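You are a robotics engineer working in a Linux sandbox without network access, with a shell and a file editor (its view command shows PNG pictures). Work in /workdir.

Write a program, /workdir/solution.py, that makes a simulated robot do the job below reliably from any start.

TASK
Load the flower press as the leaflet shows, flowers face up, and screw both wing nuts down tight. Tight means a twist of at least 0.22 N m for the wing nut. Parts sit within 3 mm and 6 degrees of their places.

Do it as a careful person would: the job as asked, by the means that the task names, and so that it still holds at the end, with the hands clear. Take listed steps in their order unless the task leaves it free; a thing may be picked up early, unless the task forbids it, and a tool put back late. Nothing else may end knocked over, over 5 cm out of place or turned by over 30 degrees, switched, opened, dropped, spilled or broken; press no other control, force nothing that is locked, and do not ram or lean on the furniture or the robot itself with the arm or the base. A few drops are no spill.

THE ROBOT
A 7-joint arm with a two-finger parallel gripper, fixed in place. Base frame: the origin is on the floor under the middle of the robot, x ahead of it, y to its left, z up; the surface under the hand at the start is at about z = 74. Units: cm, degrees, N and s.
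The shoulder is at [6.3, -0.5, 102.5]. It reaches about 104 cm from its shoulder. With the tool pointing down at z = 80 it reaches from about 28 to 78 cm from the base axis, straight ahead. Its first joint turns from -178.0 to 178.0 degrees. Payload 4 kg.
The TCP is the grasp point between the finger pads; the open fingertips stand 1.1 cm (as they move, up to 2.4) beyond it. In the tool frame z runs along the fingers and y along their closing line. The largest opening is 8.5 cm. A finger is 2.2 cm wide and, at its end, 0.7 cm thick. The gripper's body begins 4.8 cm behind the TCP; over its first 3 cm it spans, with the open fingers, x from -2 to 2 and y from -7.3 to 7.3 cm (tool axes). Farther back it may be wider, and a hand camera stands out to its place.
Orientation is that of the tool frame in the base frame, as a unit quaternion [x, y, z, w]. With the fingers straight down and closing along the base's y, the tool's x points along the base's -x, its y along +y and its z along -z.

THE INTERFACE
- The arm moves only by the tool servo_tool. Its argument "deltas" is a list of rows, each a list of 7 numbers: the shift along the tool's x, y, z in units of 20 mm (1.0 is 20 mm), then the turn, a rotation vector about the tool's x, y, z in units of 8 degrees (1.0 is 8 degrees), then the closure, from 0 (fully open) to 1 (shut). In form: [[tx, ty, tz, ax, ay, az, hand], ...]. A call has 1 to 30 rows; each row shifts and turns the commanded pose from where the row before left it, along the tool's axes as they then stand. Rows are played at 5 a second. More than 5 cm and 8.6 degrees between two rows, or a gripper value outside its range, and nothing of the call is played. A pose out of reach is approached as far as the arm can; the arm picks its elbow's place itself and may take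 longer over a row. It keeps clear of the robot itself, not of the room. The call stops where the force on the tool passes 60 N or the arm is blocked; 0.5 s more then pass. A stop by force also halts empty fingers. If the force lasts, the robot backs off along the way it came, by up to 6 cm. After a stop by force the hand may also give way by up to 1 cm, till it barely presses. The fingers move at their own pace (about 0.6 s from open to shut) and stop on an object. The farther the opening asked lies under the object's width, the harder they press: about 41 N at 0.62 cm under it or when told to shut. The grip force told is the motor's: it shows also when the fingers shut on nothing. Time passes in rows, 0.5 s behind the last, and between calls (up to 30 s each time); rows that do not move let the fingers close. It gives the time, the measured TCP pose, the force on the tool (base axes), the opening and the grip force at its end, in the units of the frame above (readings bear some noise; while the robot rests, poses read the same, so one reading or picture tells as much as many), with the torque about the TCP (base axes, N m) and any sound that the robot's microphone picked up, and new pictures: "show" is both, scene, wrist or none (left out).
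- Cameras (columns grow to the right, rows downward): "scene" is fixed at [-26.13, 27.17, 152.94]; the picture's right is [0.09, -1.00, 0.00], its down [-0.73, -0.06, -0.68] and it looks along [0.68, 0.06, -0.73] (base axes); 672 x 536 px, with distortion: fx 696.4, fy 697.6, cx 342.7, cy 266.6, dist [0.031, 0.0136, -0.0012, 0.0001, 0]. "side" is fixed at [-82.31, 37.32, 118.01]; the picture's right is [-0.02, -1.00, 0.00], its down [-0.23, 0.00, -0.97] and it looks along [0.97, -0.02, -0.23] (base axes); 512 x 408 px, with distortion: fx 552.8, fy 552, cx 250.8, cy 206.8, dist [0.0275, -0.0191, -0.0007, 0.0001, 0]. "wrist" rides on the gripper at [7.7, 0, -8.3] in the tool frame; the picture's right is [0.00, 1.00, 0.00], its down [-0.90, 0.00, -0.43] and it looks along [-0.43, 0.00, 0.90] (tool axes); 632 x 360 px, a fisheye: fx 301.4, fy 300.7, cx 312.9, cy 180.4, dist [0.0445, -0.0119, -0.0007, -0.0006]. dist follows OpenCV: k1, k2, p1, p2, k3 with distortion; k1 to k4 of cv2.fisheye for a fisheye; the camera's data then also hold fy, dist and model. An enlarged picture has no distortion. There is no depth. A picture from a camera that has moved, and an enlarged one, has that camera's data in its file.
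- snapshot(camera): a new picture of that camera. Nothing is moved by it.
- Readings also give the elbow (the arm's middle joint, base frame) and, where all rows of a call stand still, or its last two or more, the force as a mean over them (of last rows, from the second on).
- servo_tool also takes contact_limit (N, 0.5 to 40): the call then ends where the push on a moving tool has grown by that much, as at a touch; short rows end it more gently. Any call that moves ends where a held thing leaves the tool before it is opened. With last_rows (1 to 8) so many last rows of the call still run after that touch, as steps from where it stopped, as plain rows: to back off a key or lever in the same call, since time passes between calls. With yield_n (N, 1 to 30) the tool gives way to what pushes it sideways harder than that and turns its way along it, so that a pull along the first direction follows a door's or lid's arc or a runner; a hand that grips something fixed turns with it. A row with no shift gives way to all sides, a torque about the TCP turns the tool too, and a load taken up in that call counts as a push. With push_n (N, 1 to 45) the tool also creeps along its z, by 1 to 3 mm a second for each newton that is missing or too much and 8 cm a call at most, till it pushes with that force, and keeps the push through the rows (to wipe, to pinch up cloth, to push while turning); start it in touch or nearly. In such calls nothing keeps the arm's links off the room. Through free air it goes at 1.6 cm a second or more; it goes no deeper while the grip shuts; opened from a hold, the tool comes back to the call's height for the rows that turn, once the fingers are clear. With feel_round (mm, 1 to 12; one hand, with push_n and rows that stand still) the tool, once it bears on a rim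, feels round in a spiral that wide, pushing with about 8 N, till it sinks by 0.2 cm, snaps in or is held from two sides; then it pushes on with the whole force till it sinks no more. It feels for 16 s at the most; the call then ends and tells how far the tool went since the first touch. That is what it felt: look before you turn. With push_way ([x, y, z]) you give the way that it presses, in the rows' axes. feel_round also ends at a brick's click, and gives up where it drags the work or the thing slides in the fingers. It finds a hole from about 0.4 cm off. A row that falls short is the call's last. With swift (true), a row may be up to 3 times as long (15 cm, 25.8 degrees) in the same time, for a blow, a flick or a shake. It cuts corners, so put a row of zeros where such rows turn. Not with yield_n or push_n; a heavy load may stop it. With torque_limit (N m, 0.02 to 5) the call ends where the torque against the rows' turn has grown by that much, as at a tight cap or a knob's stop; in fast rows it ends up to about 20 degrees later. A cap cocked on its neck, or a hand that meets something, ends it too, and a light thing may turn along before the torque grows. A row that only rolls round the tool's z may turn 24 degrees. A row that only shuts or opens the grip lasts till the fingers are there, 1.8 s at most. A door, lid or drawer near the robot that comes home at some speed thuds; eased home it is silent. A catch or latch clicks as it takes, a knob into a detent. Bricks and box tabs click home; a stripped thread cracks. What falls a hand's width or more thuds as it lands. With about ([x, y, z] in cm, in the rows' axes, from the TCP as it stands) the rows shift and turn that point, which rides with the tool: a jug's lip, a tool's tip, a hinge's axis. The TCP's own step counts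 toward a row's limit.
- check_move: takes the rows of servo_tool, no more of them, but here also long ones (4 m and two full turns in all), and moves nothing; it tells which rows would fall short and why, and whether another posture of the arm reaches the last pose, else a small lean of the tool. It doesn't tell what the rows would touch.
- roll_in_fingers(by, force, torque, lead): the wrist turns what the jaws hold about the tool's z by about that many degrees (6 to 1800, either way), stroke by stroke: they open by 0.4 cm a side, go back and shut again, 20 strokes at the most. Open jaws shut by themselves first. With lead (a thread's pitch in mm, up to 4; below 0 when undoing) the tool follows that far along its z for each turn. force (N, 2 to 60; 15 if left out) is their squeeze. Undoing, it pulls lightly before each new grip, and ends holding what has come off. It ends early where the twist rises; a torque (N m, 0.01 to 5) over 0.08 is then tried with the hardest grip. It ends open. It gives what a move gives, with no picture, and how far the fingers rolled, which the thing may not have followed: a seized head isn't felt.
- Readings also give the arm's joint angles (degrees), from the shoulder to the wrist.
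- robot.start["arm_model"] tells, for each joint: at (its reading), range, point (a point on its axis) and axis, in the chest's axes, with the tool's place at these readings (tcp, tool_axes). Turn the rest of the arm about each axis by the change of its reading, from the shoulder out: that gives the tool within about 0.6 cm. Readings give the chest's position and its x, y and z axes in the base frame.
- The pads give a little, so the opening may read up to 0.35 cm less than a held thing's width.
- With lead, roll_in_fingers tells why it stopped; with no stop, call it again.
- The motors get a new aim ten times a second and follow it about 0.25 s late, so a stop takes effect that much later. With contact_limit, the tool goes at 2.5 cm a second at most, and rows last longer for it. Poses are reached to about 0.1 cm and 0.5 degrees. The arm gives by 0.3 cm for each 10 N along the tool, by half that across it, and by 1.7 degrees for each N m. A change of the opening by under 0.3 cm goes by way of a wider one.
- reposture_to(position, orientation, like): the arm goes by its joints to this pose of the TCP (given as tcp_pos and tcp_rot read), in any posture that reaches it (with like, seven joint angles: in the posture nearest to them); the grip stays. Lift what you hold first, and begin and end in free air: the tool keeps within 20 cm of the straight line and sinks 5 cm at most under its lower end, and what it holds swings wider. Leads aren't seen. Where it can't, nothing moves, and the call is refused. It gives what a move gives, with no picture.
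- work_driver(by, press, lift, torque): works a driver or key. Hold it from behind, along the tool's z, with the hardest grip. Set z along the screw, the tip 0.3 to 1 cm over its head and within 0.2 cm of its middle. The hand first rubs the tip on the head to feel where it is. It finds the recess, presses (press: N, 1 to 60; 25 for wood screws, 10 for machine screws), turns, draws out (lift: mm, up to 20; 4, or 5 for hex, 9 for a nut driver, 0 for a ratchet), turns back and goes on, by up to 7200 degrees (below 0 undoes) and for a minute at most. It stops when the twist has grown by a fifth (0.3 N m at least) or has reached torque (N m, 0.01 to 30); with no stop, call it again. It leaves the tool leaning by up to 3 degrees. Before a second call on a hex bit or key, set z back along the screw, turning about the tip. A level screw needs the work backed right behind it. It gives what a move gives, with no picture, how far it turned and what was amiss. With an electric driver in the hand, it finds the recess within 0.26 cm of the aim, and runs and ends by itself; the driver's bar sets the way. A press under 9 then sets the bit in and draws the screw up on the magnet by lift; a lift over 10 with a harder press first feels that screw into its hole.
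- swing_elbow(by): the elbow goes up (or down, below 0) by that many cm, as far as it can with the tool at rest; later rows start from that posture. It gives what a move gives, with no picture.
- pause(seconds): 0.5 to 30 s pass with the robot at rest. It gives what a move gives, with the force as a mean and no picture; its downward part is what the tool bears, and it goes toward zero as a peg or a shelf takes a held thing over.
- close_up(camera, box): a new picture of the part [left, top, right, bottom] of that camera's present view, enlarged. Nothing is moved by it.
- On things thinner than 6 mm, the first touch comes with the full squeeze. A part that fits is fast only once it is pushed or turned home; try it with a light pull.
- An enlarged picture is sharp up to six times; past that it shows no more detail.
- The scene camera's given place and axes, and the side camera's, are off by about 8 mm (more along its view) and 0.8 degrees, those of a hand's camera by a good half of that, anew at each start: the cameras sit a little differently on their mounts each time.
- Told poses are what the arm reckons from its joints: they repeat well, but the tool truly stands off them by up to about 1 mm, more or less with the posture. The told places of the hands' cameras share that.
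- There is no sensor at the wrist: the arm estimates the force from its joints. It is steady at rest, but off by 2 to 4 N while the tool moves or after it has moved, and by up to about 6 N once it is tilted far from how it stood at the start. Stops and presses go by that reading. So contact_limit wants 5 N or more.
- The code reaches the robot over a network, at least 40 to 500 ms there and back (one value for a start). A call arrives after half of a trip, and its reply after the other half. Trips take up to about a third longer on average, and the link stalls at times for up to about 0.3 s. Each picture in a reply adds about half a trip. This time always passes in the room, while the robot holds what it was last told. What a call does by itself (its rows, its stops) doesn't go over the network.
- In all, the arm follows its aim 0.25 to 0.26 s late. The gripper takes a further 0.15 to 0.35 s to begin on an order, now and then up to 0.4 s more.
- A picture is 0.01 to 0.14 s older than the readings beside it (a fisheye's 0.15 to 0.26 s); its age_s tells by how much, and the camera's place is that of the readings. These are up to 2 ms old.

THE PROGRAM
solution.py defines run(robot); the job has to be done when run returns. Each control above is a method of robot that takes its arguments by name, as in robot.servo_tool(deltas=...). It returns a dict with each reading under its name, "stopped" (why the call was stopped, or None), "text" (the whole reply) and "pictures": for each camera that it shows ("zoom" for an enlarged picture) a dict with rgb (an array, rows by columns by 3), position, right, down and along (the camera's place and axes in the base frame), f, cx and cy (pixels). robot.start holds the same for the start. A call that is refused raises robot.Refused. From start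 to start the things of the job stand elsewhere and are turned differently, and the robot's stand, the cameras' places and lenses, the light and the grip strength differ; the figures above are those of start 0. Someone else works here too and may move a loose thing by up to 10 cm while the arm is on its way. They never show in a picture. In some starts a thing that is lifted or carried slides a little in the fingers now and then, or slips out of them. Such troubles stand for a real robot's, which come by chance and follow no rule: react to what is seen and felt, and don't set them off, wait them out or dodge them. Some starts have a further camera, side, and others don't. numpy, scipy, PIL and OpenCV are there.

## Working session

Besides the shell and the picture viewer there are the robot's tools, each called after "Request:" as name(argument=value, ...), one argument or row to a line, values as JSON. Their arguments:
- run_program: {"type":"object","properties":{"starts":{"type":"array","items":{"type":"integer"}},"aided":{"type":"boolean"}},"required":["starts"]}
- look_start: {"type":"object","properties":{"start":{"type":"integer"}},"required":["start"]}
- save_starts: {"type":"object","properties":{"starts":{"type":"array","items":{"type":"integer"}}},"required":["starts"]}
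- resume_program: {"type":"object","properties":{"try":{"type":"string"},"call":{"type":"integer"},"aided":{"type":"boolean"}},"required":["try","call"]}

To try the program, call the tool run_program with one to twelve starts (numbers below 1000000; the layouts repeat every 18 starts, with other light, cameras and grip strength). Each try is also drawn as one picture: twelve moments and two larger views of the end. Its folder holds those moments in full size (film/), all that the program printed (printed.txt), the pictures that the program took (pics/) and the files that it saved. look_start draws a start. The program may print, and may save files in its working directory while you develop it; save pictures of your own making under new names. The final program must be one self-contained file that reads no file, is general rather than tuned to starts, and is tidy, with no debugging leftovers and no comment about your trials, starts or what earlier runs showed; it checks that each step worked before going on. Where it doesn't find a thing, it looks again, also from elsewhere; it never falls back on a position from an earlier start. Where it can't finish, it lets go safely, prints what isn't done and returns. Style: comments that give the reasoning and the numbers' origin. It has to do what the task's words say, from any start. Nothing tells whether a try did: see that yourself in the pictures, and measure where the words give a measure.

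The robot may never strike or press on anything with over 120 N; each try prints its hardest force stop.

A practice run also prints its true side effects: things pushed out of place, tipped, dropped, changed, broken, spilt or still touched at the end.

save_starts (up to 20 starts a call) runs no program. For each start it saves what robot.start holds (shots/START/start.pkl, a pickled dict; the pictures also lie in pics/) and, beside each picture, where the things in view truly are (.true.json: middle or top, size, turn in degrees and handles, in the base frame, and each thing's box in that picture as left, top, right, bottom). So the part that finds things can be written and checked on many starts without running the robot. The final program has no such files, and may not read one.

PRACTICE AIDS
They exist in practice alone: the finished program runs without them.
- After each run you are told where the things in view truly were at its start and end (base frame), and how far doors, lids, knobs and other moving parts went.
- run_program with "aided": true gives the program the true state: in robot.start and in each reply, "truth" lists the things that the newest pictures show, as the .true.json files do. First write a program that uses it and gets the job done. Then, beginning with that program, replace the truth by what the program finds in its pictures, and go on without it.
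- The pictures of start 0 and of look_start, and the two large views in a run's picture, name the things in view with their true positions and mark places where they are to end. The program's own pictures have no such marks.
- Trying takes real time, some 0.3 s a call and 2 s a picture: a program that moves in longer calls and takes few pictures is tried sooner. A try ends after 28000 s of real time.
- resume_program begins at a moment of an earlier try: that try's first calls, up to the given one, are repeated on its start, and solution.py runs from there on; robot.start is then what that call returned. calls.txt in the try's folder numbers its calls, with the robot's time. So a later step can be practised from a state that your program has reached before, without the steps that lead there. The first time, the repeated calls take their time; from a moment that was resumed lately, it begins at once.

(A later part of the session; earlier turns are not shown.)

```bash
cd /workdir; cat src/h_nuts.py
```

```text
    # ------------------------------------------------------------ the wing nuts

    def start_nut(self, x):
        """Presses the held nut lightly on the stud's tip and turns it as far as the wrist goes; says whether it took."""
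        arm, axis = self.arm, self.press @ shift(x)

        def turn_about_stud(degrees, **options):
            start = inverse(axis) @ arm.tool
            steps = np.linspace(0, degrees, int(abs(degrees) / 8) + 2)[1:]
            return arm.follow([axis @ turn(EZ, -step) @ start for step in steps], torque_limit=STOP_TWIST, **options)

        arm.creep(shift(z=-0.45) @ arm.tool, stride=0.15, limit=5)
        if not turn_about_stud(-2 * FIRST_ROLL - 6, push_n=5):
            with contextlib.suppress(Setback):
                at = self.find_nut(x, axis[2, 3] + STUD_TOP - 0.3)
                if at[2, 3] < axis[2, 3] + STUD_TOP - 0.12:  # the stud's tip is in its hole
                    self.held.at = inverse(arm.tool) @ at
                    return True
        turn_about_stud(FIRST_ROLL - arm.roll(arm.tool))  # off the thread again, or lifting it would lift the press
        return False

    def find_nut(self, x, z, view=None):
        """The pose of the nut that sits on this stud at about this height."""
        shape, place = SHAPES["wing nut"], np.append(self.seat(x)[:2, 3], z)
        view = view or self.arm.look(place + 0.8 * EZ, 3)
        at, share = best_of(fit(shape, search(shape, level(place, way), view, [0, 0, 0.45, 0, 0, 16], 0.06), [view],
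                                0.15, [0.1, 0.1, 1, 5, 5, 20]) for way in range(0, 180, 30))
        if share < 0.55 or tilt_of(at) > 7 or np.linalg.norm(at[:2, 3] - place[:2]) > 0.3:
            raise Setback("the wing nut does not sit square on its stud")
        return at

    def stroke(self, x, at, end, step, **options):
        """Turns the nut by about half a turn, till the wrist's roll is at end; returns its pose and if it bound.

        The fingers take it by the hub, with the wings between them: where the hub slips, the pads' edges
        drive the wings.
        """
        arm = self.arm
        tool = pointing_down((*self.seat(x)[:2, 3], at[2, 3] + 0.3 + fingertip(2 * HUB_RADIUS)), heading(at[:3, 0]))
        if not 60 <= (end - arm.roll(tool)) * np.sign(end) < 240:
            tool = tool @ turn(EZ, 180)
        if distance(arm.tool, tool) > 1:
            self.travel(shift(z=2.5) @ tool)
            arm.creep(tool)
        else:
            arm.roll_by(arm.roll(tool) - arm.roll(arm.tool))
        arm.settle(tool, within=0.07)
        arm.grip(0)
        if abs(arm.gap - 2 * HUB_RADIUS) > 0.6:
            raise Setback("the fingers did not close on the wing nut's hub")
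        bound = arm.roll_by(end - arm.roll(arm.tool), step, **options)
        arm.grip(CLEAR_OF_WINGS)
        return self.find_nut(x, at[2, 3]), bound

    def tighten(self, x, at, stops=2):
        """Screws the nut down till the torque has stopped so many strokes in a row; returns its pose."""
        arm, in_a_row = self.arm, 0
        tip, washer = self.press[2, 3] + STUD_TOP, self.press[2, 3] + STACK_TOP
        arm.grip(CLEAR_OF_WINGS)
        for _ in range(26):  # the 0.9 cm of 1 mm thread take 18 half turns
            # While the nut is high it may not have taken yet, so it is pressed on. Near the washer the rows
            # are short, as a stop takes effect 0.25 s late.
            press = {"push_n": 5} if at[2, 3] > tip - 0.22 else {}
            step = 22.5 if at[2, 3] > washer + 0.25 else 10
            at, bound = self.stroke(x, at, 90, step, torque_limit=STOP_TWIST, **press)
            in_a_row = in_a_row + 1 if bound else 0
            if in_a_row == stops and at[2, 3] < washer + 0.3:
                arm.go(shift(z=4) @ arm.tool)
                return at
            if in_a_row == 3:  # it binds before it is down, so it is undone, to be started anew
                for _ in range(int((tip - at[2, 3]) / 0.05)):
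                    at = self.stroke(x, at, -90, 22.5)[0]
                in_a_row = 0
        raise Setback("the wing nut does not get tight")

    # ------------------------------------------------------------ the whole

    def make_fast(self, attempt, at=None):
        """Notes the next part as fitted if it is on its seat; a nut that is on its stud is screwed down first."""
        name, x = STEPS[len(self.fitted)]
        if name == "wing nut":
            if at is None:
                at = self.find_nut(x, self.seat(x)[2, 3] + 0.4, self.look_at_seat(x, 3, attempt))
            at = self.tighten(x, at)
        else:
            at = self.check_seated(name, x, attempt)
        self.fitted.append(Part(name, at))

    def fit_next(self):
        name, x = STEPS[len(self.fitted)]
        parts = [part for part in self.loose if part.name == name]
        if not parts:
            raise Setback(f"no {name} is in sight")
        part = min(parts, key=lambda part: np.linalg.norm(part.middle - self.seat(x)[:3, 3]) + tilt_of(part.at))
        for _ in range(4):
            self.take(part, self.seat(x))
            if self.thread_on(x):
                return self.make_fast(0, self.let_go(0 if name == "wing nut" else 3).at)
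            part = self.lay_down()
            if name not in PLATES:
                self.arm.grip(OPEN)
                part = self.inspect(name, part.middle)
            self.loose.append(part)
        raise Setback(f"the {name} cannot be held as it goes on")

    def free_hand(self):
        """Sets down what the fingers hold, if anything, and rises clear."""
        arm = self.arm
        if self.held and arm.gripping:
            arm.go(arm.drawn_in(shift(z=2) @ arm.tool), stride=1)
            with contextlib.suppress(Setback):
                self.look_in_hand()
            self.lay_down()
        self.held = None
        if arm.reading["grip_force"] > 1:
            arm.grip(min(arm.gap + 1.1, OPEN))
        if self.board is not None and arm.tool[2, 3] < self.board[2, 3] + CLEAR_HEIGHT - 1:
            back = arm.drawn_in(arm.tool @ shift(z=-2.5))
            arm.go(back, arm.drawn_in(shift(z=max(0, self.board[2, 3] + CLEAR_HEIGHT - back[2, 3])) @ back), stride=2)

    def try_again(self, attempt):
        """After a setback the part may be on its seat after all. If not, it is looked for, later with all the rest."""
        self.free_hand()
        with contextlib.suppress(Setback):
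            return self.make_fast(attempt)
        self.free_hand()
        names = [name for name, _ in STEPS[len(self.fitted):]]
        self.survey(names[:1] if attempt < 2 else sorted(set(names)), attempt - 1)
        self.fit_next()

    def check_first_nut(self, attempt):
        """Drawing down one end of the lid may slacken the nut at the other."""
        self.free_hand()
        at = self.find_nut(-STUD_X, self.fitted[-2].at[2, 3], self.look_at_seat(-STUD_X, 3, attempt))
        self.tighten(-STUD_X, at, stops=1)

    def load(self):
        self.find_board()
        insist(self.prepare, 3)
        while len(self.fitted) < len(STEPS):
            insist(lambda attempt: self.try_again(attempt) if attempt else self.fit_next(), TRIES)
        insist(self.check_first_nut, 3)


def insist(step, tries):
    """Calls step(attempt) till it works."""
    for attempt in range(tries):
        try:
            return step(attempt)
        except Setback as trouble:
            if attempt == tries - 1:
                raise
            print(f"Trying again: {trouble}.")


def run(robot):
    job = Job(robot)
    try:
        job.load()
        print("The press is loaded and both wing nuts are tight.")
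    except Setback as trouble:
        left = ", ".join(name for name, _ in STEPS[len(job.fitted):]) or "the last check of the first wing nut"
        print(f"Stopped: {trouble}. Not done: {left}.")
    with contextlib.suppress(Setback):
        job.free_hand()
```

```bash
cd /workdir; cat src/a_geometry.py src/b_models.py src/c_vision.py
```

```text
import contextlib
import functools
import itertools

import cv2
import numpy as np
from scipy.optimize import least_squares, linear_sum_assignment
from scipy.spatial.transform import Rotation

EX, EY, EZ = np.eye(3)


# ---------------------------------------------------------------- poses (4 x 4 matrices, cm and degrees)

def pose(rotation=np.eye(3), place=(0, 0, 0)):
    matrix = np.eye(4)
    matrix[:3, :3], matrix[:3, 3] = rotation, place
    return matrix


def shift(x=0.0, y=0.0, z=0.0):
    return pose(place=(x, y, z))


def turn(axis, degrees):
    return pose(Rotation.from_rotvec(np.radians(degrees) * np.asarray(axis, float)).as_matrix())


def inverse(matrix):
    return np.linalg.inv(matrix)


def apply(matrix, points):
    return np.asarray(points, float) @ matrix[:3, :3].T + matrix[:3, 3]


def unit(vectors):
    return vectors / np.maximum(np.linalg.norm(vectors, axis=-1, keepdims=True), 1e-9)


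def wrap(degrees, period=360):
    return (degrees + period / 2) % period - period / 2


def heading(vector):
    return np.degrees(np.arctan2(vector[1], vector[0]))


def angle_between(a, b):
    return np.degrees(np.arccos(np.clip(unit(a) @ unit(b), -1, 1)))


def tilt_of(matrix):
    return angle_between(matrix[:3, 2], EZ)


def distance(a, b):
    return np.linalg.norm(a[:3, 3] - b[:3, 3])


def level(place, degrees=0.0):
    """An upright frame at the place, its x along the given heading."""
    return shift(*place) @ turn(EZ, degrees)


def levelled(at):
    """A fitted pose, set level if it is so within the fit's noise."""
    return at if tilt_of(at) > 2 else level(at[:3, 3], heading(at[:3, 0]))


def pointing_down(place, degrees):
    """The tool with its fingers straight down and its x (the camera's side) along the given heading."""
    return level(place, degrees) @ turn(EX, 180)


def least_turn(a, b):
    """The smallest turn that takes the direction a to the direction b."""
    return turn(unit(np.cross(a, b)), angle_between(a, b))


# ---------------------------------------------------------------- shapes made of convex prisms

def circle(radius, centre=(0, 0), corners=36):
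    angles = np.arange(corners) * 2 * np.pi / corners
    return np.column_stack([np.cos(angles), np.sin(angles)]) * radius + centre


def rectangle(x0, x1, y0, y1):
    return np.array([[x0, y0], [x1, y0], [x1, y1], [x0, y1]], float)


def raised(outline, z):
    return np.column_stack([outline, np.full(len(outline), z)])


class Prism:
    """A convex outline (anticlockwise) drawn out from z = low to z = high, then set at a pose."""

    def __init__(self, outline, low, high, at=np.eye(4)):
        outline = np.asarray(outline, float)
        self.plan, self.at = (outline, low, high), at
        side = np.roll(outline, -1, axis=0) - outline
        normals = np.vstack([raised(unit(side[:, ::-1] * [1, -1]), 0), -EZ, EZ])
        self.low, self.high = apply(at, raised(outline, low)), apply(at, raised(outline, high))
        self.corners = np.vstack([self.low, self.high])
        self.normals = normals @ at[:3, :3].T
        self.offsets = (self.corners @ self.normals.T).max(axis=0)

    def placed(self, at):
        return Prism(*self.plan, at @ self.at)

    def skin(self, spacing):
        """Points all over the surface, about so far apart."""
        def steps(a, b):
            return np.linspace(a, b, int(np.linalg.norm(b - a, axis=-1).max() / spacing) + 2)

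        rings = [0 * self.low + self.low.mean(axis=0), self.low, self.high, 0 * self.high + self.high.mean(axis=0)]
        return np.vstack([steps(p, q)[1:] for a, b in zip(rings, rings[1:]) for ring in steps(a, b)[1:]
                          for p, q in zip(ring, np.roll(ring, 1, axis=0))])

    def edges(self):
        """Each edge as its two ends and the normals of the two faces that meet there."""
        count = len(self.low)
        for i in range(count):
            j = (i + 1) % count
            yield self.low[i], self.low[j], self.normals[i], self.normals[-2]
            yield self.high[i], self.high[j], self.normals[i], self.normals[-1]
            yield self.low[j], self.high[j], self.normals[i], self.normals[j]

    def crossing(self, points, eye):
        """Where the lines from the points (0) to the eye (1) enter and leave; they miss if enter > leave."""
        rate = (eye - points) @ self.normals.T
        at = (self.offsets - points @ self.normals.T) / np.where(np.abs(rate) < 1e-9, 1e-9, rate)
        return np.where(rate < 0, at, -np.inf).max(axis=1), np.where(rate >= 0, at, np.inf).min(axis=1)

    def hides(self, points, eye):
        enter, leave = self.crossing(points, eye)
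        return (enter < leave) & (leave > 1e-3) & (enter < 1)


def box(x0, x1, y0, y1, z0, z1, at=np.eye(4)):
    return Prism(rectangle(x0, x1, y0, y1), z0, z1, at)


class Shape:
    """What a part looks like: its solids, the rims on its flat faces, and points along all their edges.

    A rim is (centre x, z, radius, +1 or -1 for the way its face looks). use(point) picks the solids' edges
    that show reliably.
    """

    def __init__(self, solids, rims, spacing, use=None):
        self.solids = solids
        samples = []
        for index, solid in enumerate(solids):
            for a, b, first, second in solid.edges():
                count = max(1, round(np.linalg.norm(b - a) / spacing))
                for point in a + np.outer((np.arange(count) + 0.5) / count, b - a):
                    if use is None or use(point):
                        samples.append([*point, *unit(b - a), *first, *second, index])
        for x, z, radius, way in rims:
            for c, s in circle(1, corners=24):
                samples.append([x + radius * c, radius * s, z, -s, c, 0, *way * EZ, *way * EZ, 0])
        samples = np.array(samples)
        self.points, self.tangents, self.first, self.second = np.split(samples[:, :12], 4, axis=1)
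        self.owner = samples[:, 12]
        # The facets of a round wall meet at 10 degrees and make no line; a rim has the same face twice.
        meet = (self.first * self.second).sum(axis=1)
        self.sharp = (meet < 0.5) | (meet > 0.9999)
        self.corners = np.vstack([solid.corners for solid in solids])
        self.middle = (self.corners.min(axis=0) + self.corners.max(axis=0)) / 2
        self.radius = np.linalg.norm(self.corners - self.middle, axis=1).max()

    def seen_from(self, eye):
        """The indices of the edge points that are in sight."""
        sight = eye - self.points
        first, second = (sight * self.first).sum(axis=1) > 0, (sight * self.second).sum(axis=1) > 0
        index = np.flatnonzero((first != second) | (first & second & self.sharp))
        for number, solid in enumerate(self.solids):
            index = index[(self.owner[index] == number) | ~solid.hides(self.points[index], eye)]
        return index


# ---------------------------------------------------------------- the kit, as measured in close-ups
# Each part's frame is in the middle of its underside, with z up through its hole or holes.

STUD_X = 5.9            # the studs, and the holes of all plates, are this far from the middle
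STUD_TOP, BASE_THICK = 6.7, 1.4
HUB_RADIUS, HUB_HEIGHT, WING_SPAN = 0.663, 0.805, 3.44
RING_RADIUS = 0.955     # buffers and washers alike
WING = [(0.5, 0.12), (1.19, 0.42), (1.71, 1.12), (1.72, 1.59), (1.39, 1.83), (0.96, 1.68), (0.5, 0.7)]
THICKNESS = {"felt pad": 0.4, "yellow card": 0.27, "blue card": 0.27, "pink card": 0.27, "lid": 1.0,
             "buffer": 0.8, "washer": 0.2}


def plate_shape(thickness):
    rims = [(x, z, 0.375, way) for x in (-STUD_X, STUD_X) for z, way in ((0, -1), (thickness, 1))]
    return Shape([box(-7.5, 7.5, -2.5, 2.5, 0, thickness)], rims, 0.4)


def ring_shape(thickness, use=None):
    return Shape([Prism(circle(RING_RADIUS), 0, thickness)], [(0, 0, 0.33, -1), (0, thickness, 0.33, 1)],
                 0.15, use=use)


SHAPES = {name: plate_shape(THICKNESS[name]) for name in ("felt pad", "yellow card", "blue card", "pink card", "lid")}
SHAPES["buffer"] = ring_shape(THICKNESS["buffer"])
SHAPES["washer"] = ring_shape(THICKNESS["washer"], use=lambda p: p[2] > 0.19)  # its wall mirrors the wood
SHAPES["wing nut"] = Shape(
    [Prism(circle(HUB_RADIUS), 0, HUB_HEIGHT)]
    + [Prism(WING, -0.135, 0.135, turn(EZ, a) @ turn(EX, 90)) for a in (0, 180)],
    [(0, 0, 0.33, -1), (0, HUB_HEIGHT, 0.33, 1)], 0.11)

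PLATES, RINGS = ("felt pad", "yellow card", "blue card", "pink card", "lid"), ("buffer", "washer")
# Log red/green and log green/blue, both less the grey felt's, and the share of the face that has a pattern.
LOOKS = {"felt pad": (0, 0, 0), "yellow card": (0.07, 0.45, 0.1), "blue card": (-0.2, -0.12, 0.1),
         "pink card": (0.17, -0.03, 0.1), "lid": (0.08, 0.16, 0.05)}


def stud_shape(places):
    """Studs in the press's frame: M6, chamfered to a 4 mm flat. Their upper 1 cm shows over a full stack."""
    return Shape([Prism(circle(0.301, (x, 0)), STUD_TOP - 1, STUD_TOP - 0.11) for x in places],
                 [(x, STUD_TOP, 0.2, 1) for x in places], 0.06, use=lambda p: p[2] > STUD_TOP - 0.99)


STUDS, STUD = stud_shape((-STUD_X, STUD_X)), stud_shape((0,))
PRESS = [box(-7.5, 7.5, -2.5, 2.5, 0, BASE_THICK)] + [Prism(circle(0.3, (x, 0), 8), 0, STUD_TOP) for x in (-STUD_X, STUD_X)]

# The board's frame is on its face under the middle of the press, x along the press, y away from the robot.
TABLE_TOP, BOARD_THICK, RISER_HEIGHT = 74.0, 1.2, 0.8
RISERS = [(x, y) for x in (-22.5, 22.5) for y in (-17.8, -9.8, -1.8, 6.2)]
LEAFLET = box(-21.4, 21.4, 0, 0.3, 0, 31, shift(y=12.4) @ turn(EX, -25))
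BOARD = [box(-35, 35, -21.5, 31.5, -BOARD_THICK, 0), LEAFLET,
         box(-5.2, 5.2, -3.4, 3.4, 0, 0.7), box(-8.3, 8.3, -1.6, 1.6, 0, 0.7),              # the fences round the press
         *[box(x - 6, x + 6, y - 1.7, y + 1.7, 0, RISER_HEIGHT) for x, y in RISERS],
         *[Prism(circle(0.65, (x, -9.5), 8), 0, 1.05) for x in (-2.8, 2.8)],                # the washers' posts
         *[Prism(circle(0.3, (side * x, y), 8), 0, 0.45) for x, y in ((4.6, -16.6), (8.6, -9.6)) for side in (-1, 1)]]


# ---------------------------------------------------------------- the hand, in the tool frame

OPEN = 8.5
# The hand camera as the robot tells it; the true mount is found at each start.
TOLD_MOUNT = shift(7.69, 0, -8.3) @ turn(EY, -25.45) @ turn(EZ, 90)
ACROSS = turn(EZ, 90) @ turn(EX, 90)  # for outlines that are drawn in the tool's y and z


def fingertip(gap):
    """How far the fingertips stand beyond the TCP: they swing on 5.7 cm links (checked by touching the board)."""
    return np.sqrt(5.715 ** 2 - (gap / 2 - 0.6) ** 2) - 3.295


def fingertip_shape(gap):
    """The pads' front end edges as the hand camera sees them: rounding makes them look 0.3 cm short."""
    end = fingertip(gap) - 0.31
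    pads = [box(-1.1, 1.1, gap / 2, gap / 2 + 0.65, end - 3.4, end, turn(EZ, a)) for a in (0, 180)]
    return Shape(pads, [], 0.04, use=lambda p: p[0] > 1.09 and p[2] > end - 0.01 and 0.1 < abs(p[1]) - gap / 2 < 0.55)


def finger_solids(gap):
    """The two pads and the fingers' ends behind them."""
    tip, inner = fingertip(gap), gap / 2
    back = [(inner + 0.2, tip - 4.5), (inner + 2.3, tip - 4.5), (inner + 1.4, tip - 1.2), (inner + 0.75, tip - 0.9),
            (inner + 0.2, tip - 0.9)]
    finger = [box(-1.1, 1.1, inner, inner + 0.72, tip - 3.75, tip), Prism(back, -0.8, 0.8, ACROSS)]
    return finger + [solid.placed(turn(EZ, 180)) for solid in finger]


def hand_solids(gap):
    """The rest, as the side camera shows it: links, palm, wrist, camera, plug, and the arm's own sensor."""
    tip, inner = fingertip(gap), gap / 2
    links = Prism([(0.8, -10.5), (7.3, -9), (7.3, -7), (inner + 2.6, tip - 3.8), (inner + 0.3, tip - 3.8), (0.8, -8)],
                  -1.95, 1.95, ACROSS)
    return [links, links.placed(turn(EZ, 180)), box(-2, 2, -3, 3, -10.5, -4.8), Prism(circle(4.2, corners=10), -35, -10.5),
            box(4, 10.4, -1.7, 1.7, -13, -8.9), box(-5.1, -2.7, -1.7, 1.7, -13.2, -9), box(3.5, 8.7, -4.7, 4.7, -17.7, -14.7)]


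# ---------------------------------------------------------------- pictures, and shapes fitted to their edges

def sample(image, pixels):
    """The image's values at pixel places that are given as rows by columns by 2."""
    pixels = pixels.astype(np.float32)
    return cv2.remap(image, pixels[..., 0], pixels[..., 1], cv2.INTER_LINEAR, borderMode=cv2.BORDER_REPLICATE)


class View:
    """A picture without distortion, the pose of its camera, and the solids that may stand in front of things."""

    def __init__(self, picture, camera, tool=None, screens=()):
        self.rgb = picture["rgb"].astype(np.float32)
        self.f, self.centre = picture["f"], np.array([picture["cx"], picture["cy"]])
        self.camera, self.tool, self.screens = camera, tool, list(screens)
        self.size = np.array(self.rgb.shape[1::-1])
        self.contrasts = {}

    @property
    def eye(self):
        return self.camera[:3, 3]

    def project(self, points):
        local = (points - self.eye) @ self.camera[:3, :3]
        return local[..., :2] / np.maximum(local[..., 2:], 0.1) * self.f + self.centre

    def ray(self, pixel):
        return self.camera[:3, :3] @ np.append((np.asarray(pixel) - self.centre) / self.f, 1)

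    def on_level(self, pixel, z):
        ray = self.ray(pixel)
        return self.eye + ray * (z - self.eye[2]) / ray[2]

    def pixels_per_cm(self, point):
        return self.f / max((point - self.eye) @ self.camera[:3, 2], 1)

    def shows(self, points):
        pixels = self.project(points)
        shown = ((pixels > 4) & (pixels < self.size - 5)).all(axis=-1)
        for screen in self.screens:
            shown &= ~screen.hides(points, self.eye)
        return shown

    def contrast(self, blur):
        """Log brightness and two log colour ratios. Colour counts for more, as shadows hardly change it."""
        if blur not in self.contrasts:
            r, g, b = np.moveaxis(np.log(cv2.GaussianBlur(self.rgb, (0, 0), blur) + 25), 2, 0)
            self.contrasts[blur] = np.dstack([(r + g + b) / 3, 2.5 * (r - g), 2.5 * (g - b)])
        return self.contrasts[blur]

    def edge_points(self, shape, at):
        """The shape's edge points that this view shows, and the normals of those edges in the picture."""
        index = shape.seen_from(apply(inverse(at), self.eye))
        index = index[self.shows(apply(at, shape.points[index]))]
        points = shape.points[index]
        along = self.project(apply(at, points + 0.01 * shape.tangents[index])) - self.project(apply(at, points))
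        return points, unit(along[:, ::-1] * [1, -1])


def nudged(shape, steps):
    """Poses for rows of (x, y, z in cm, turns about x, y, z in degrees), about the shape's middle."""
    steps = np.atleast_2d(steps)
    poses = np.tile(np.eye(4), (len(steps), 1, 1))
    poses[:, :3, :3] = Rotation.from_rotvec(np.radians(steps[:, 3:])).as_matrix()
    poses[:, :3, 3] = shape.middle + steps[:, :3] - poses[:, :3, :3] @ shape.middle
    return poses


def moved(poses, points):
    return np.einsum("kij,nj->kni", poses[:, :3, :3], points) + poses[:, None, :3, 3]


def search(shape, at, view, spans, step):
    """The pose within +-spans (as in nudged) whose edges lie best on the picture's, tried every step cm."""
    points, normals = view.edge_points(shape, at)
    if len(points) < 12:
        return at
    strides = [step] * 3 + [np.degrees(step / shape.radius)] * 3
    axes = [np.arange(-int(span / stride), int(span / stride) + 1) * stride for span, stride in zip(spans, strides)]
    poses = at @ nudged(shape, np.array(list(itertools.product(*axes))))
    blur = round(max(1.0, 0.4 * step * view.pixels_per_cm(at[:3, 3])), 1)
    image, scores = view.contrast(blur), []
    for some in np.array_split(poses, len(poses) // 2000 + 1):
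        pixels = view.project(moved(some, points))
        change = sample(image, pixels + 1.2 * blur * normals) - sample(image, pixels - 1.2 * blur * normals)
        scores.append(np.tanh(np.linalg.norm(change, axis=2) / 0.4).mean(axis=1))
    return poses[np.argmax(np.concatenate(scores))]


def edge_offsets(view, pixels, normals, reach):
    """For each pixel, how far along its normal the likeliest edge within reach lies, and how plain that is."""
    steps = np.arange(-np.ceil(reach) - 3, np.ceil(reach) + 3.1, 0.5)
    lines = pixels[:, None] + steps[:, None] * normals[:, None]
    along = (normals[:, ::-1] * [1, -1])[:, None]

    def slope(image):
        profile = sum(sample(image, lines + aside * along) for aside in (-1.5, 0, 1.5)) / 3
        return np.linalg.norm(profile[:, 4:] - profile[:, :-4], axis=2)

    strength, plain, steps = slope(view.contrast(0.8)), slope(view.rgb), steps[2:-2]
    peaks = (strength >= np.roll(strength, 1, axis=1)) & (strength >= np.roll(strength, -1, axis=1))
    merit = peaks * np.sqrt(strength) * np.exp(-0.7 * (steps / reach) ** 2) * (np.abs(steps) <= reach)
    best = merit.argmax(axis=1)
    # The logarithm pulls an edge toward its dark side, so its exact place is taken from the plain values.
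    weights = plain ** 3 * (np.abs(steps - steps[best][:, None]) <= 1.5) + 1e-9
    rows = np.arange(len(best))
    return (weights * steps).sum(axis=1) / weights.sum(axis=1), strength[rows, best] * (merit[rows, best] > 0)


def best_of(fits):
    """Of several (pose, share), the one that fits best."""
    return max(fits, key=lambda entry: entry[1])


def fit(shape, at, views, reach, spread):
    """Draws the shape onto the views' edges from up to reach cm off; spread says how free it is (as in nudged).

    Returns the pose and the share of the shape's edges in sight that were met within about a pixel.
    """
    spread = np.asarray(spread, float)
    probes = nudged(shape, np.vstack([np.zeros(6), np.diag(spread) * 1e-3]))
    total, share = np.zeros(6), 0.0
    for stage in (1, 0.7, 0.5, 0.35, 0.25, 0.15, 0, 0):
        slopes, offsets, weights, limits = [], [], [], []
        for view in views:
            points, normals = view.edge_points(shape, at)
            if len(points):
                pixels = view.project(moved(at @ probes, points))
                limit = max(3.0, stage * reach * view.pixels_per_cm(at[:3, 3]))
                offset, strength = edge_offsets(view, pixels[0], normals, limit)
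                slopes.append(((pixels[1:] - pixels[0]) * normals).sum(axis=2).T * 1e3)
                offsets.append(offset)
                weights.append(np.clip((strength - 0.03) / 0.12, 0, 1))  # grain alone gives about 0.03
                limits.append(np.full(len(points), limit))
        if sum(map(len, offsets)) < 12:
            return at, 0.0
        slopes, offsets, weights, limits = map(np.concatenate, (slopes, offsets, weights, limits))
        step = np.zeros(6)
        for _ in range(5):
            weighted = slopes.T * weights / (1 + ((offsets - slopes @ step) / (0.3 * limits)) ** 2) ** 2
            step = np.linalg.solve(weighted @ slopes + 4 * np.eye(6), weighted @ offsets - 4 * total)
        total += step
        at = at @ nudged(shape, step * spread)[0]
        share = np.mean((np.abs(offsets - slopes @ step) < 1.5) & (weights > 0.25))
    return at, share
```

```bash
cd /workdir; cat src/d_finding.py src/e_arm.py
```

```text
# ---------------------------------------------------------------- finding things without knowing where they are

def overhead(view, image, frame, half, cell):
    """The image as seen from straight above, on a square in the frame's plane; and where that is in sight."""
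    ticks = np.arange(-half, half + cell / 2, cell)
    points = apply(frame, np.dstack([*np.meshgrid(ticks, ticks), np.zeros((len(ticks),) * 2)]))
    shown = view.shows(points[::3, ::3].reshape(-1, 3)).reshape(points[::3, ::3].shape[:2])
    shown = cv2.resize(shown.astype(np.uint8), points.shape[:2], interpolation=cv2.INTER_NEAREST)
    return sample(image, view.project(points)), shown


def peaks(score, least, apart):
    """The rows and columns of the score's best places, best first, no two within so many cells."""
    score, found = score * (score >= cv2.dilate(score, np.ones((5, 5)))), []
    while score.max() > least and len(found) < 16:
        row, column = np.unravel_index(score.argmax(), score.shape)
        found.append((row, column))
        cv2.circle(score, (int(column), int(row)), apart, 0, -1)
    return found


def find_plates(view, frame, half):
    """Frames on the upper faces of 15 x 5 cm plates with two dark holes that lie near the frame's plane."""
    cell = 0.2
    image, shown = overhead(view, view.contrast(0.8), frame, half, cell)
    size, middle = shown.shape, (len(shown) - 1) / 2
    brightness = image[..., 0]
    hole = np.tanh((cv2.blur(brightness, (9, 9)) - cv2.blur(brightness, (3, 3))).clip(0) / 0.25)
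    hole = cv2.dilate(hole, np.ones((5, 5))) * shown

    def at(values, x, y):
        return np.roll(values, (-round(y / cell), -round(x / cell)), axis=(0, 1))

    def step(values, x, y):
        aside = np.sign([x, y]) * 0.5
        return np.tanh(np.linalg.norm(at(values, x + aside[0], y + aside[1])
                                      - at(values, x - aside[0], y - aside[1]), axis=2) / 0.4)

    best, angles = np.zeros(size, np.float32), np.zeros(size)
    for angle in range(0, 180, 5):
        warp = cv2.getRotationMatrix2D((middle, middle), angle, 1)
        turned, holes = cv2.warpAffine(image, warp, size), cv2.warpAffine(hole, warp, size)
        lengthwise, crosswise = cv2.blur(turned, (65, 3)), cv2.blur(turned, (3, 19))
        sides = step(lengthwise, 0, 2.5) + step(lengthwise, 0, -2.5) + step(crosswise, 7.5, 0) + step(crosswise, -7.5, 0)
        score = sides / 4 * np.sqrt(np.minimum(at(holes, STUD_X, 0), at(holes, -STUD_X, 0)))
        score = cv2.warpAffine(score, warp, size, flags=cv2.WARP_INVERSE_MAP | cv2.INTER_LINEAR)
        angles[score > best] = angle
        best = np.maximum(best, score)
    return [frame @ level(((column - middle) * cell, (row - middle) * cell, 0), angles[row, column])
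            for row, column in peaks(best, 0.4, 20)]


def board_from_plates(plates, z):
    """The board's frame that puts most of these plates on its risers, and how many that are."""
    places, risers = np.array([plate[:2, 3] for plate in plates]), raised(np.array(RISERS), 0)
    best = (None, 0)
    for plate, riser in itertools.product(plates, risers):
        frame = level((*plate[:2, 3], z), heading(plate[:3, 0]))
        if frame[:2, 1] @ frame[:2, 3] < 0:
            frame = frame @ turn(EZ, 180)
        frame = frame @ shift(*-riser)
        for tolerance in (4.0, 2.0):  # a plate's own heading is good to 3 degrees, or 3 cm at the other column
            gaps = np.linalg.norm(places[:, None] - apply(frame, risers)[:, :2], axis=2)
            near = gaps.min(axis=1) < tolerance
            seen, known = places[near] @ [1, 1j], risers[gaps.argmin(axis=1)[near], :2] @ [1, 1j]
            if near.sum() > 1:
                rotation = np.vdot(known - known.mean(), seen - seen.mean())
                origin = seen.mean() - np.exp(1j * np.angle(rotation)) * known.mean()
                frame = level((origin.real, origin.imag, z), np.degrees(np.angle(rotation)))
        # Only a column with both its end risers taken tells the rows apart.
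        if near.sum() > best[1] and np.ptp(known.imag) > 20:
            best = (frame, near.sum())
    return best


def plate_looks(view, face):
    """Of a plate's upper face: log brightness, log red/green, log green/blue, and how much pattern it bears."""
    def logs(xs, ys):
        points = raised(np.array(list(itertools.product(xs, ys))), 0)
        return np.log(sample(view.rgb, view.project(apply(face, points))[None])[0] + 5)

    r, g, b = np.median(logs(np.arange(-7, 7.1, 0.5), (-2.05, 2.05)), axis=0)
    middle = logs(np.arange(-4, 4.1, 0.2), np.arange(-1.4, 1.5, 0.2))
    off_colour = np.linalg.norm(np.diff(middle) - [g - r, b - g], axis=1) > 0.15
    return np.array([(r + g + b) / 3, r - g, g - b, min(off_colour.mean(), 0.1)])


def sight_plates(views, frames, half):
    """For each plate that the views show near these planes: a list of (view, pose of its upper face, looks)."""
    plates = []
    for view, frame in itertools.product(views, frames):
        for face in find_plates(view, frame, half):
            fits = []
            for name in ("felt pad", "lid"):
                at = search(SHAPES[name], face @ shift(z=-THICKNESS[name]), view, [0.3, 0.3, 0.9, 0, 0, 3], 0.15)
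                at, share = fit(SHAPES[name], at, [view], 0.25, [1, 1, 1, 5, 5, 5])
                fits.append((share, at @ shift(z=THICKNESS[name])))
                if share < 0.35:
                    break
            share, face = max(fits, key=lambda entry: entry[0])
            if share > 0.65 and view.shows(apply(face, raised(rectangle(-6, 6, -2, 2), 0))).all():
                face = face if face[:3, 0] @ frames[0][:3, 0] > 0 else face @ turn(EZ, 180)
                same = [seen for seen in plates if distance(seen[0][1], face) < 2.5]
                if not same:
                    plates.append([(view, face, plate_looks(view, face))])
                elif same[0][-1][0] is not view:
                    same[0].append((view, face, plate_looks(view, face)))
    return plates


def tint(view, name):
    """For each pixel, how brassy (for a nut) or how red (for a buffer) it is: 0.5 on the part, 0.1 on wood."""
    r, g, b = np.moveaxis(cv2.GaussianBlur(view.rgb, (0, 0), 0.8) + 8, 2, 0)
    return (g - b) / (g + b) if name == "wing nut" else (r - g) / (r + g)


def likeness(view, name, frame, half, cell):
    """For each cell of the overhead square, how much it looks like the middle of such a small part."""
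    if name != "washer":
        image, shown = overhead(view, tint(view, name), frame, half, cell)
        return shown * (cv2.GaussianBlur(image, (0, 0), 0.25 / cell) - cv2.GaussianBlur(image, (0, 0), 1.5 / cell) / 2)
    # Steel takes any brightness, so a washer is known by an edge all round its rim and another round its hole.
    image, shown = overhead(view, view.contrast(0.8), frame, half, cell)

    def edge_round(radius, width):
        steps = [np.roll(image, np.round(way * (radius + width) / cell).astype(int), axis=(0, 1))
                 - np.roll(image, np.round(way * (radius - width) / cell).astype(int), axis=(0, 1))
                 for way in circle(1, corners=12)]
        return np.tanh(np.linalg.norm(steps, axis=3) / 0.3).mean(axis=0)

    plain = 1 - edge_round(RING_RADIUS + 0.65, 0.2)
    return shown * edge_round(RING_RADIUS, 0.25) ** 2 * np.sqrt(edge_round(0.33, 0.3) * plain) * np.exp(
        -cv2.GaussianBlur(np.linalg.norm(image[..., 1:], axis=2), (0, 0), 0.4 / cell)) * 0.8


def find_small(views, name, frame, half):
    """The places where such a part seems to lie, the likeliest first."""
    cell = 0.125
    # Heights are not known yet, so a part's place differs by about 1 cm from view to view.
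    scores = np.sort([cv2.dilate(likeness(view, name, frame, half, cell), np.ones((9, 9))) for view in views], axis=0)
    score = cv2.GaussianBlur(scores[-2:].mean(axis=0), (0, 0), 2)
    return [apply(frame, (column * cell - half, row * cell - half, 0)) for row, column in peaks(score, 0.19, 18)]


def meeting_point(views, pixels):
    """The point nearest to the lines of sight through these pixels."""
    across = [np.eye(3) - np.outer(*[unit(view.ray(pixel))] * 2) for view, pixel in zip(views, pixels)]
    return np.linalg.solve(sum(across), sum(part @ view.eye for part, view in zip(across, views)))


class Silhouette:
    """The brassy or red patch nearest to a point, to compare with what a shape would cover."""
    SIZE, PER_CM = 64, 13

    def __init__(self, view, name, point):
        self.view, self.scale = view, self.PER_CM / view.pixels_per_cm(point)
        image = tint(view, name)
        mask = (image > max(0.27, 0.6 * np.percentile(image, 99))).astype(np.uint8)
        mask = cv2.morphologyEx(mask, cv2.MORPH_CLOSE, np.ones((5, 5)))
        outlines = cv2.findContours(mask, cv2.RETR_EXTERNAL, cv2.CHAIN_APPROX_NONE)[0]
        outlines = [line[:, 0] for line in outlines if 0.8 < cv2.contourArea(line) / view.pixels_per_cm(point) ** 2 < 7]
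        if not outlines:
            raise Setback(f"no {name} where one seemed to be")
        outline = min(outlines, key=lambda line: np.linalg.norm(line.mean(axis=0) - view.project(point)))
        self.mask, self.middle = self.centred([outline])

    def centred(self, outlines):
        """The area within the outlines as a small mask round its centroid, and that centroid."""
        middle = np.vstack(outlines).mean(axis=0)
        for _ in range(2):
            mask = np.zeros((self.SIZE,) * 2, np.uint8)
            for outline in outlines:
                cv2.fillPoly(mask, [(((outline - middle) * self.scale + self.SIZE / 2) * 16).astype(np.int32)], 1, shift=4)
            moments = cv2.moments(mask)
            middle = middle + (np.array([moments["m10"], moments["m01"]]) / moments["m00"] - self.SIZE / 2) / self.scale
        return mask, middle

    def compare(self, shape, at):
        """The overlap with the shape once their centroids meet, and where the shape's middle then shows."""
        mask, middle = self.centred([cv2.convexHull(self.view.project(apply(at, solid.corners)).astype(np.float32))[:, 0]
                                     for solid in shape.solids])
        overlap = np.count_nonzero(mask & self.mask) / np.count_nonzero(mask | self.mask)
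        return overlap, self.view.project(apply(at, shape.middle)) + self.middle - middle


def poses_by_silhouette(views, name, point):
    """A few poses of a nut or buffer, lying any way up, that would give its patches in two views."""
    shape = SHAPES[name]
    patches = [Silhouette(view, name, point) for view in views]
    middle = meeting_point(views, [patch.middle for patch in patches])

    def judged(attitude):
        overlaps, pixels = zip(*[patch.compare(shape, shift(*middle) @ attitude @ shift(*-shape.middle))
                                 for patch in patches])
        return np.mean(overlaps), pixels, attitude

    def best(attitudes):
        return sorted(map(judged, attitudes), key=lambda entry: -entry[0])

    nut = name == "wing nut"  # a ring looks the same turned about its axis or upside down
    spins = range(0, 180, 20) if nut else [0]
    ranked = best(turn(EZ, way) @ turn(EY, tilt) @ turn(EZ, spin) for tilt in range(0, 181 if nut else 91, 18)
                  for way in np.linspace(0, 360, int(20 * np.sin(np.radians(tilt))) + 1, endpoint=False)
                  for spin in spins)
    poses = []
    for entry in ranked[:5] + best(turn(EZ, spin) for spin in spins)[:1]:
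        for step in (8, 8, 4, 4, 2):
            entry = best([entry[2]] + [entry[2] @ turn(axis, way) for axis in np.eye(3) for way in (-step, step)])[0]
        poses.append((shift(*meeting_point(views, entry[1])) @ entry[2] @ shift(*-shape.middle), entry[0]))
    return poses


def undistorted(picture):
    """A fixed camera's picture as a View."""
    f, cx, cy = picture["f"], picture["cx"], picture["cy"]
    lens = np.array([[f, 0, cx], [0, picture.get("fy", f), cy], [0, 0, 1]])
    rgb = cv2.undistort(picture["rgb"], lens, np.asarray(picture.get("dist", np.zeros(5)), float), None,
                        np.array([[f, 0, cx], [0, f, cy], [0, 0, 1]]))
    return View({**picture, "rgb": rgb}, told_camera(picture))


def told_camera(picture):
    axes = np.column_stack([picture["right"], picture["down"], picture["along"]])
    return pose(Rotation.from_matrix(axes).as_matrix(), picture["position"])


def solve_mount(sightings):
    """The hand camera's true mount, but for its place along the tool, from plates seen in several views.

    sightings are those of sight_plates. With the right mount, every view of a plate puts it at one level place.
    """
    marks = raised(rectangle(-STUD_X, STUD_X, -1.5, 1.5), 0)

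    def mount(values):
        return shift(values[0], values[1], 0) @ TOLD_MOUNT @ pose(Rotation.from_rotvec(values[2:5] / 50).as_matrix())

    def misses(values):
        rows = []
        for seen, (x, y, z, angle) in zip(sightings, values[5:].reshape(-1, 4)):
            points = apply(level(seen[0][1][:3, 3] + [x, y, z], heading(seen[0][1][:3, 0]) + angle), marks)
            for view, at, _ in seen:
                true_to_told = view.camera @ inverse(view.tool @ mount(values))
                rows.append(view.project(apply(true_to_told, points)) - view.project(apply(at, marks)))
        return np.concatenate(rows).ravel()

    solved = least_squares(misses, np.zeros(5 + 4 * len(sightings)), loss="soft_l1", f_scale=0.3)
    return mount(solved.x), np.median(np.abs(solved.fun))


# ---------------------------------------------------------------- the arm

class Setback(Exception):
    """A step did not work; it may at another try."""


class Arm:
    """Moves the tool to poses and takes close-ups with the hand camera."""
    STILL = [np.zeros(6)] * 3  # the arm creeps on for half a second, and a picture is 0.25 s older than its pose

    def __init__(self, robot):
        self.robot, self.reading = robot, robot.start
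        self.lens = robot.start["pictures"]["wrist"]
        self.mount, self.white = TOLD_MOUNT, np.ones(3)
        self.skews = []  # by how much the tool's places by the pictures' data differ from its readings
        self.asked_gap = OPEN
        model = robot.start["arm_model"]
        points = np.array(model["point"] + [model["tcp"]]) + robot.start["chest position"]
        self.shoulder = np.append(points[0, :2], points[1, 2])
        self.upper_arm, self.forearm, self.hand = (np.linalg.norm(points[i + 2] - points[i]) for i in (1, 3, 5))

    @property
    def tool(self):
        skew = np.median(self.skews or [np.zeros(3)], axis=0)
        return pose(Rotation.from_quat(self.reading["tcp_rot"]).as_matrix(), self.reading["tcp_pos"] + skew)

    @property
    def gap(self):
        return self.reading["finger_gap"]

    @property
    def gripping(self):
        """Empty fingers read under 0.7 N, unless they have shut on each other."""
        return self.reading["grip_force"] > 1 and self.gap > 0.12

    def posture(self, place, fingers):
        """With the elbow up: the tool's pose when the wrist is not rolled, and the forearm's axes."""
        out = place - self.hand * fingers - self.shoulder
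        reach, sideways = np.linalg.norm(out), unit(np.cross(EZ, out))
        lift = np.arccos(np.clip((self.upper_arm ** 2 + reach ** 2 - self.forearm ** 2)
                                 / (2 * self.upper_arm * reach), -1, 1))
        along = unit(out - self.upper_arm * apply(turn(sideways, -np.degrees(lift)), unit(out)))
        forearm = pose(np.column_stack([np.cross(along, sideways), -sideways, along]))
        return shift(*place) @ least_turn(along, fingers) @ forearm, forearm

    def roll(self, tool):
        """What the wrist's two rolling joints make together at this pose, clockwise about the tool's z."""
        return heading((inverse(self.posture(tool[:3, 3], tool[:3, 2])[0]) @ tool)[:3, 0])

    def drawn_in(self, tool):
        """The pose, shifted on the level as far as the elbow needs: it sets the wrist 24.3 to 73.5 cm out."""
        out = tool[:3, 3] - self.hand * tool[:3, 2] - self.shoulder
        limits = np.sqrt(np.maximum(np.array([25.6, self.upper_arm + self.forearm - 1.3]) ** 2 - out[2] ** 2, 18 ** 2))
        return shift(*unit(out[:2]) * np.clip(np.linalg.norm(out[:2]), *limits) - out[:2]) @ tool

    def reaches(self, tool, roll=150):
        """Whether the pose leaves room in the elbow, in the wrist's bend (up to 117) and in its roll (175)."""
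        if distance(self.drawn_in(tool), tool) > 1e-6:
            return False
        fingers = tool[:3, 2] @ self.posture(tool[:3, 3], tool[:3, 2])[1][:3, :3]
        bend, both = angle_between(fingers, EZ), self.roll(tool)
        first = wrap(heading(fingers), 180) if bend > 10 else 0  # the first of the two sets the way of the bend
        return bend < 108 and abs(both) < roll and abs(both - first) < roll

    def path(self, start, end, stride):
        """Poses along a straight line, eased at both ends, that roll the way round that the last joint can."""
        swing = Rotation.from_matrix(least_turn(start[:3, 2], end[:3, 2])[:3, :3]).as_rotvec()
        rolls = self.roll(start), self.roll(end)
        shares, poses = np.linspace(0, 1, 21), []

        def between(share):
            place = start[:3, 3] + share * (end[:3, 3] - start[:3, 3])
            fingers = Rotation.from_rotvec(share * swing).apply(start[:3, 2])
            tool = self.posture(place, fingers)[0] @ turn(EZ, rolls[0] + share * (rolls[1] - rolls[0]))
            return self.drawn_in(tool) if 0.001 < share < 0.999 and distance(start, end) > 6 else tool

        steps = np.array([row_between(between(a), between(b)) for a, b in zip(shares, shares[1:])])
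        rows = np.maximum(np.linalg.norm(steps[:, :3], axis=1) * 2 / stride, np.linalg.norm(steps[:, 3:], axis=1))
        rows = np.append(0, np.cumsum(rows + 1e-9))
        count = int(np.ceil(rows[-1])) + (rows[-1] > 2)
        lengths = np.array([0.5] + [1] * (count - 2) + [0.5] if count > 2 else [1] * count)
        for done in np.cumsum(lengths) / lengths.sum():
            poses.append(between(np.interp(done * rows[-1], rows, shares)))
        return poses

    def ask(self, control, **arguments):
        try:
            return getattr(self.robot, control)(**arguments)
        except self.robot.Refused as refusal:
            raise Setback(f"the robot refused a call ({refusal})") from refusal

    def play(self, rows, **options):
        """Plays rows of six numbers with the grip as it is asked; says whether they were cut short."""
        closure = float(np.clip(1 - self.asked_gap / OPEN, 0, 1))
        rows = [[*map(float, row), closure] for row in rows]
        for first in range(0, len(rows), 30):
            self.reading = self.ask("servo_tool", deltas=rows[first:first + 30], **options)
            if self.reading["stopped"]:
                return True
        return False

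    def follow(self, poses, **options):
        poses = [self.tool, *poses]
        return self.play([row_between(a, b) for a, b in zip(poses, poses[1:])] + self.STILL, **options)

    def go(self, *targets, stride=4.5):
        """Through free air, by way of these poses."""
        poses = [self.tool]
        for target in targets:
            poses += self.path(poses[-1], target, stride)
        self.follow(poses[1:])
        if distance(self.tool, targets[-1]) > 1 or angle_between(self.tool[:3, 0], targets[-1][:3, 0]) > 3:
            raise Setback(f"the arm stopped short ({self.reading['stopped']})")

    def creep(self, target, stride=0.4, limit=7):
        """Slowly to the target, or to a touch on the way; says whether it touched."""
        return self.follow(self.path(self.tool, target, stride), contact_limit=limit)

    def settle(self, target, within=0.04, tries=6):
        """The joints stick and slip by about 1 mm at the tool, so what is missing is asked for again."""
        for _ in range(tries):
            missing = row_between(self.tool, target)
            if np.linalg.norm(self.tool[:2, 3] - target[:2, 3]) < within and np.abs(missing).max() < 0.05:
                return
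            self.play([0.7 * missing] + self.STILL[1:])

    def roll_by(self, degrees, step=22.5, **options):
        """Turns the tool about its own z, clockwise; says whether that was cut short."""
        count = int(np.ceil(abs(degrees) / step + 1e-9))
        return self.play([[0, 0, 0, 0, 0, degrees / count / 8]] * count, **options)

    def grip(self, gap):
        self.asked_gap = gap
        self.play([np.zeros(6)])

    def look(self, point, radius):
        """A close-up of a ball of this radius round the point."""
        local = apply(inverse(self.tool @ self.mount), point)
        lens = np.array([[self.lens["f"], 0, self.lens["cx"]], [0, self.lens["fy"], self.lens["cy"]], [0, 0, 1]])
        pixel = cv2.fisheye.projectPoints(local[None, None], np.zeros(3), np.zeros(3), lens,
                                          np.asarray(self.lens["dist"], float))[0].ravel()
        size = np.array(self.lens["rgb"].shape[1::-1])
        half = max(40, self.lens["f"] * np.arctan(radius / np.linalg.norm(local)))
        pixel = np.clip(pixel, 0, size)
        corners = np.clip([pixel - half, pixel + half], 0, size)
        picture = self.ask("close_up", camera="wrist", box=corners.ravel().astype(int).tolist())["pictures"]["zoom"]
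        view = self.view(picture)
        self.skews.append(view.tool[:3, 3] - self.reading["tcp_pos"])
        return view

    def view(self, picture):
        """A close-up as a View, with the camera's mount and colour cast as they are known by now."""
        tool = told_camera(picture) @ inverse(TOLD_MOUNT)
        view = View({**picture, "rgb": picture["rgb"] / self.white}, tool @ self.mount, tool,
                    [solid.placed(tool) for solid in finger_solids(self.gap) + hand_solids(self.gap)[:4]])
        view.picture = picture
        return view


def row_between(a, b):
    """The step from pose a to pose b in servo_tool's units: 2 cm and 8 degrees."""
    step = inverse(a) @ b
    return np.append(step[:3, 3] / 2, np.degrees(Rotation.from_matrix(step[:3, :3]).as_rotvec()) / 8)
```

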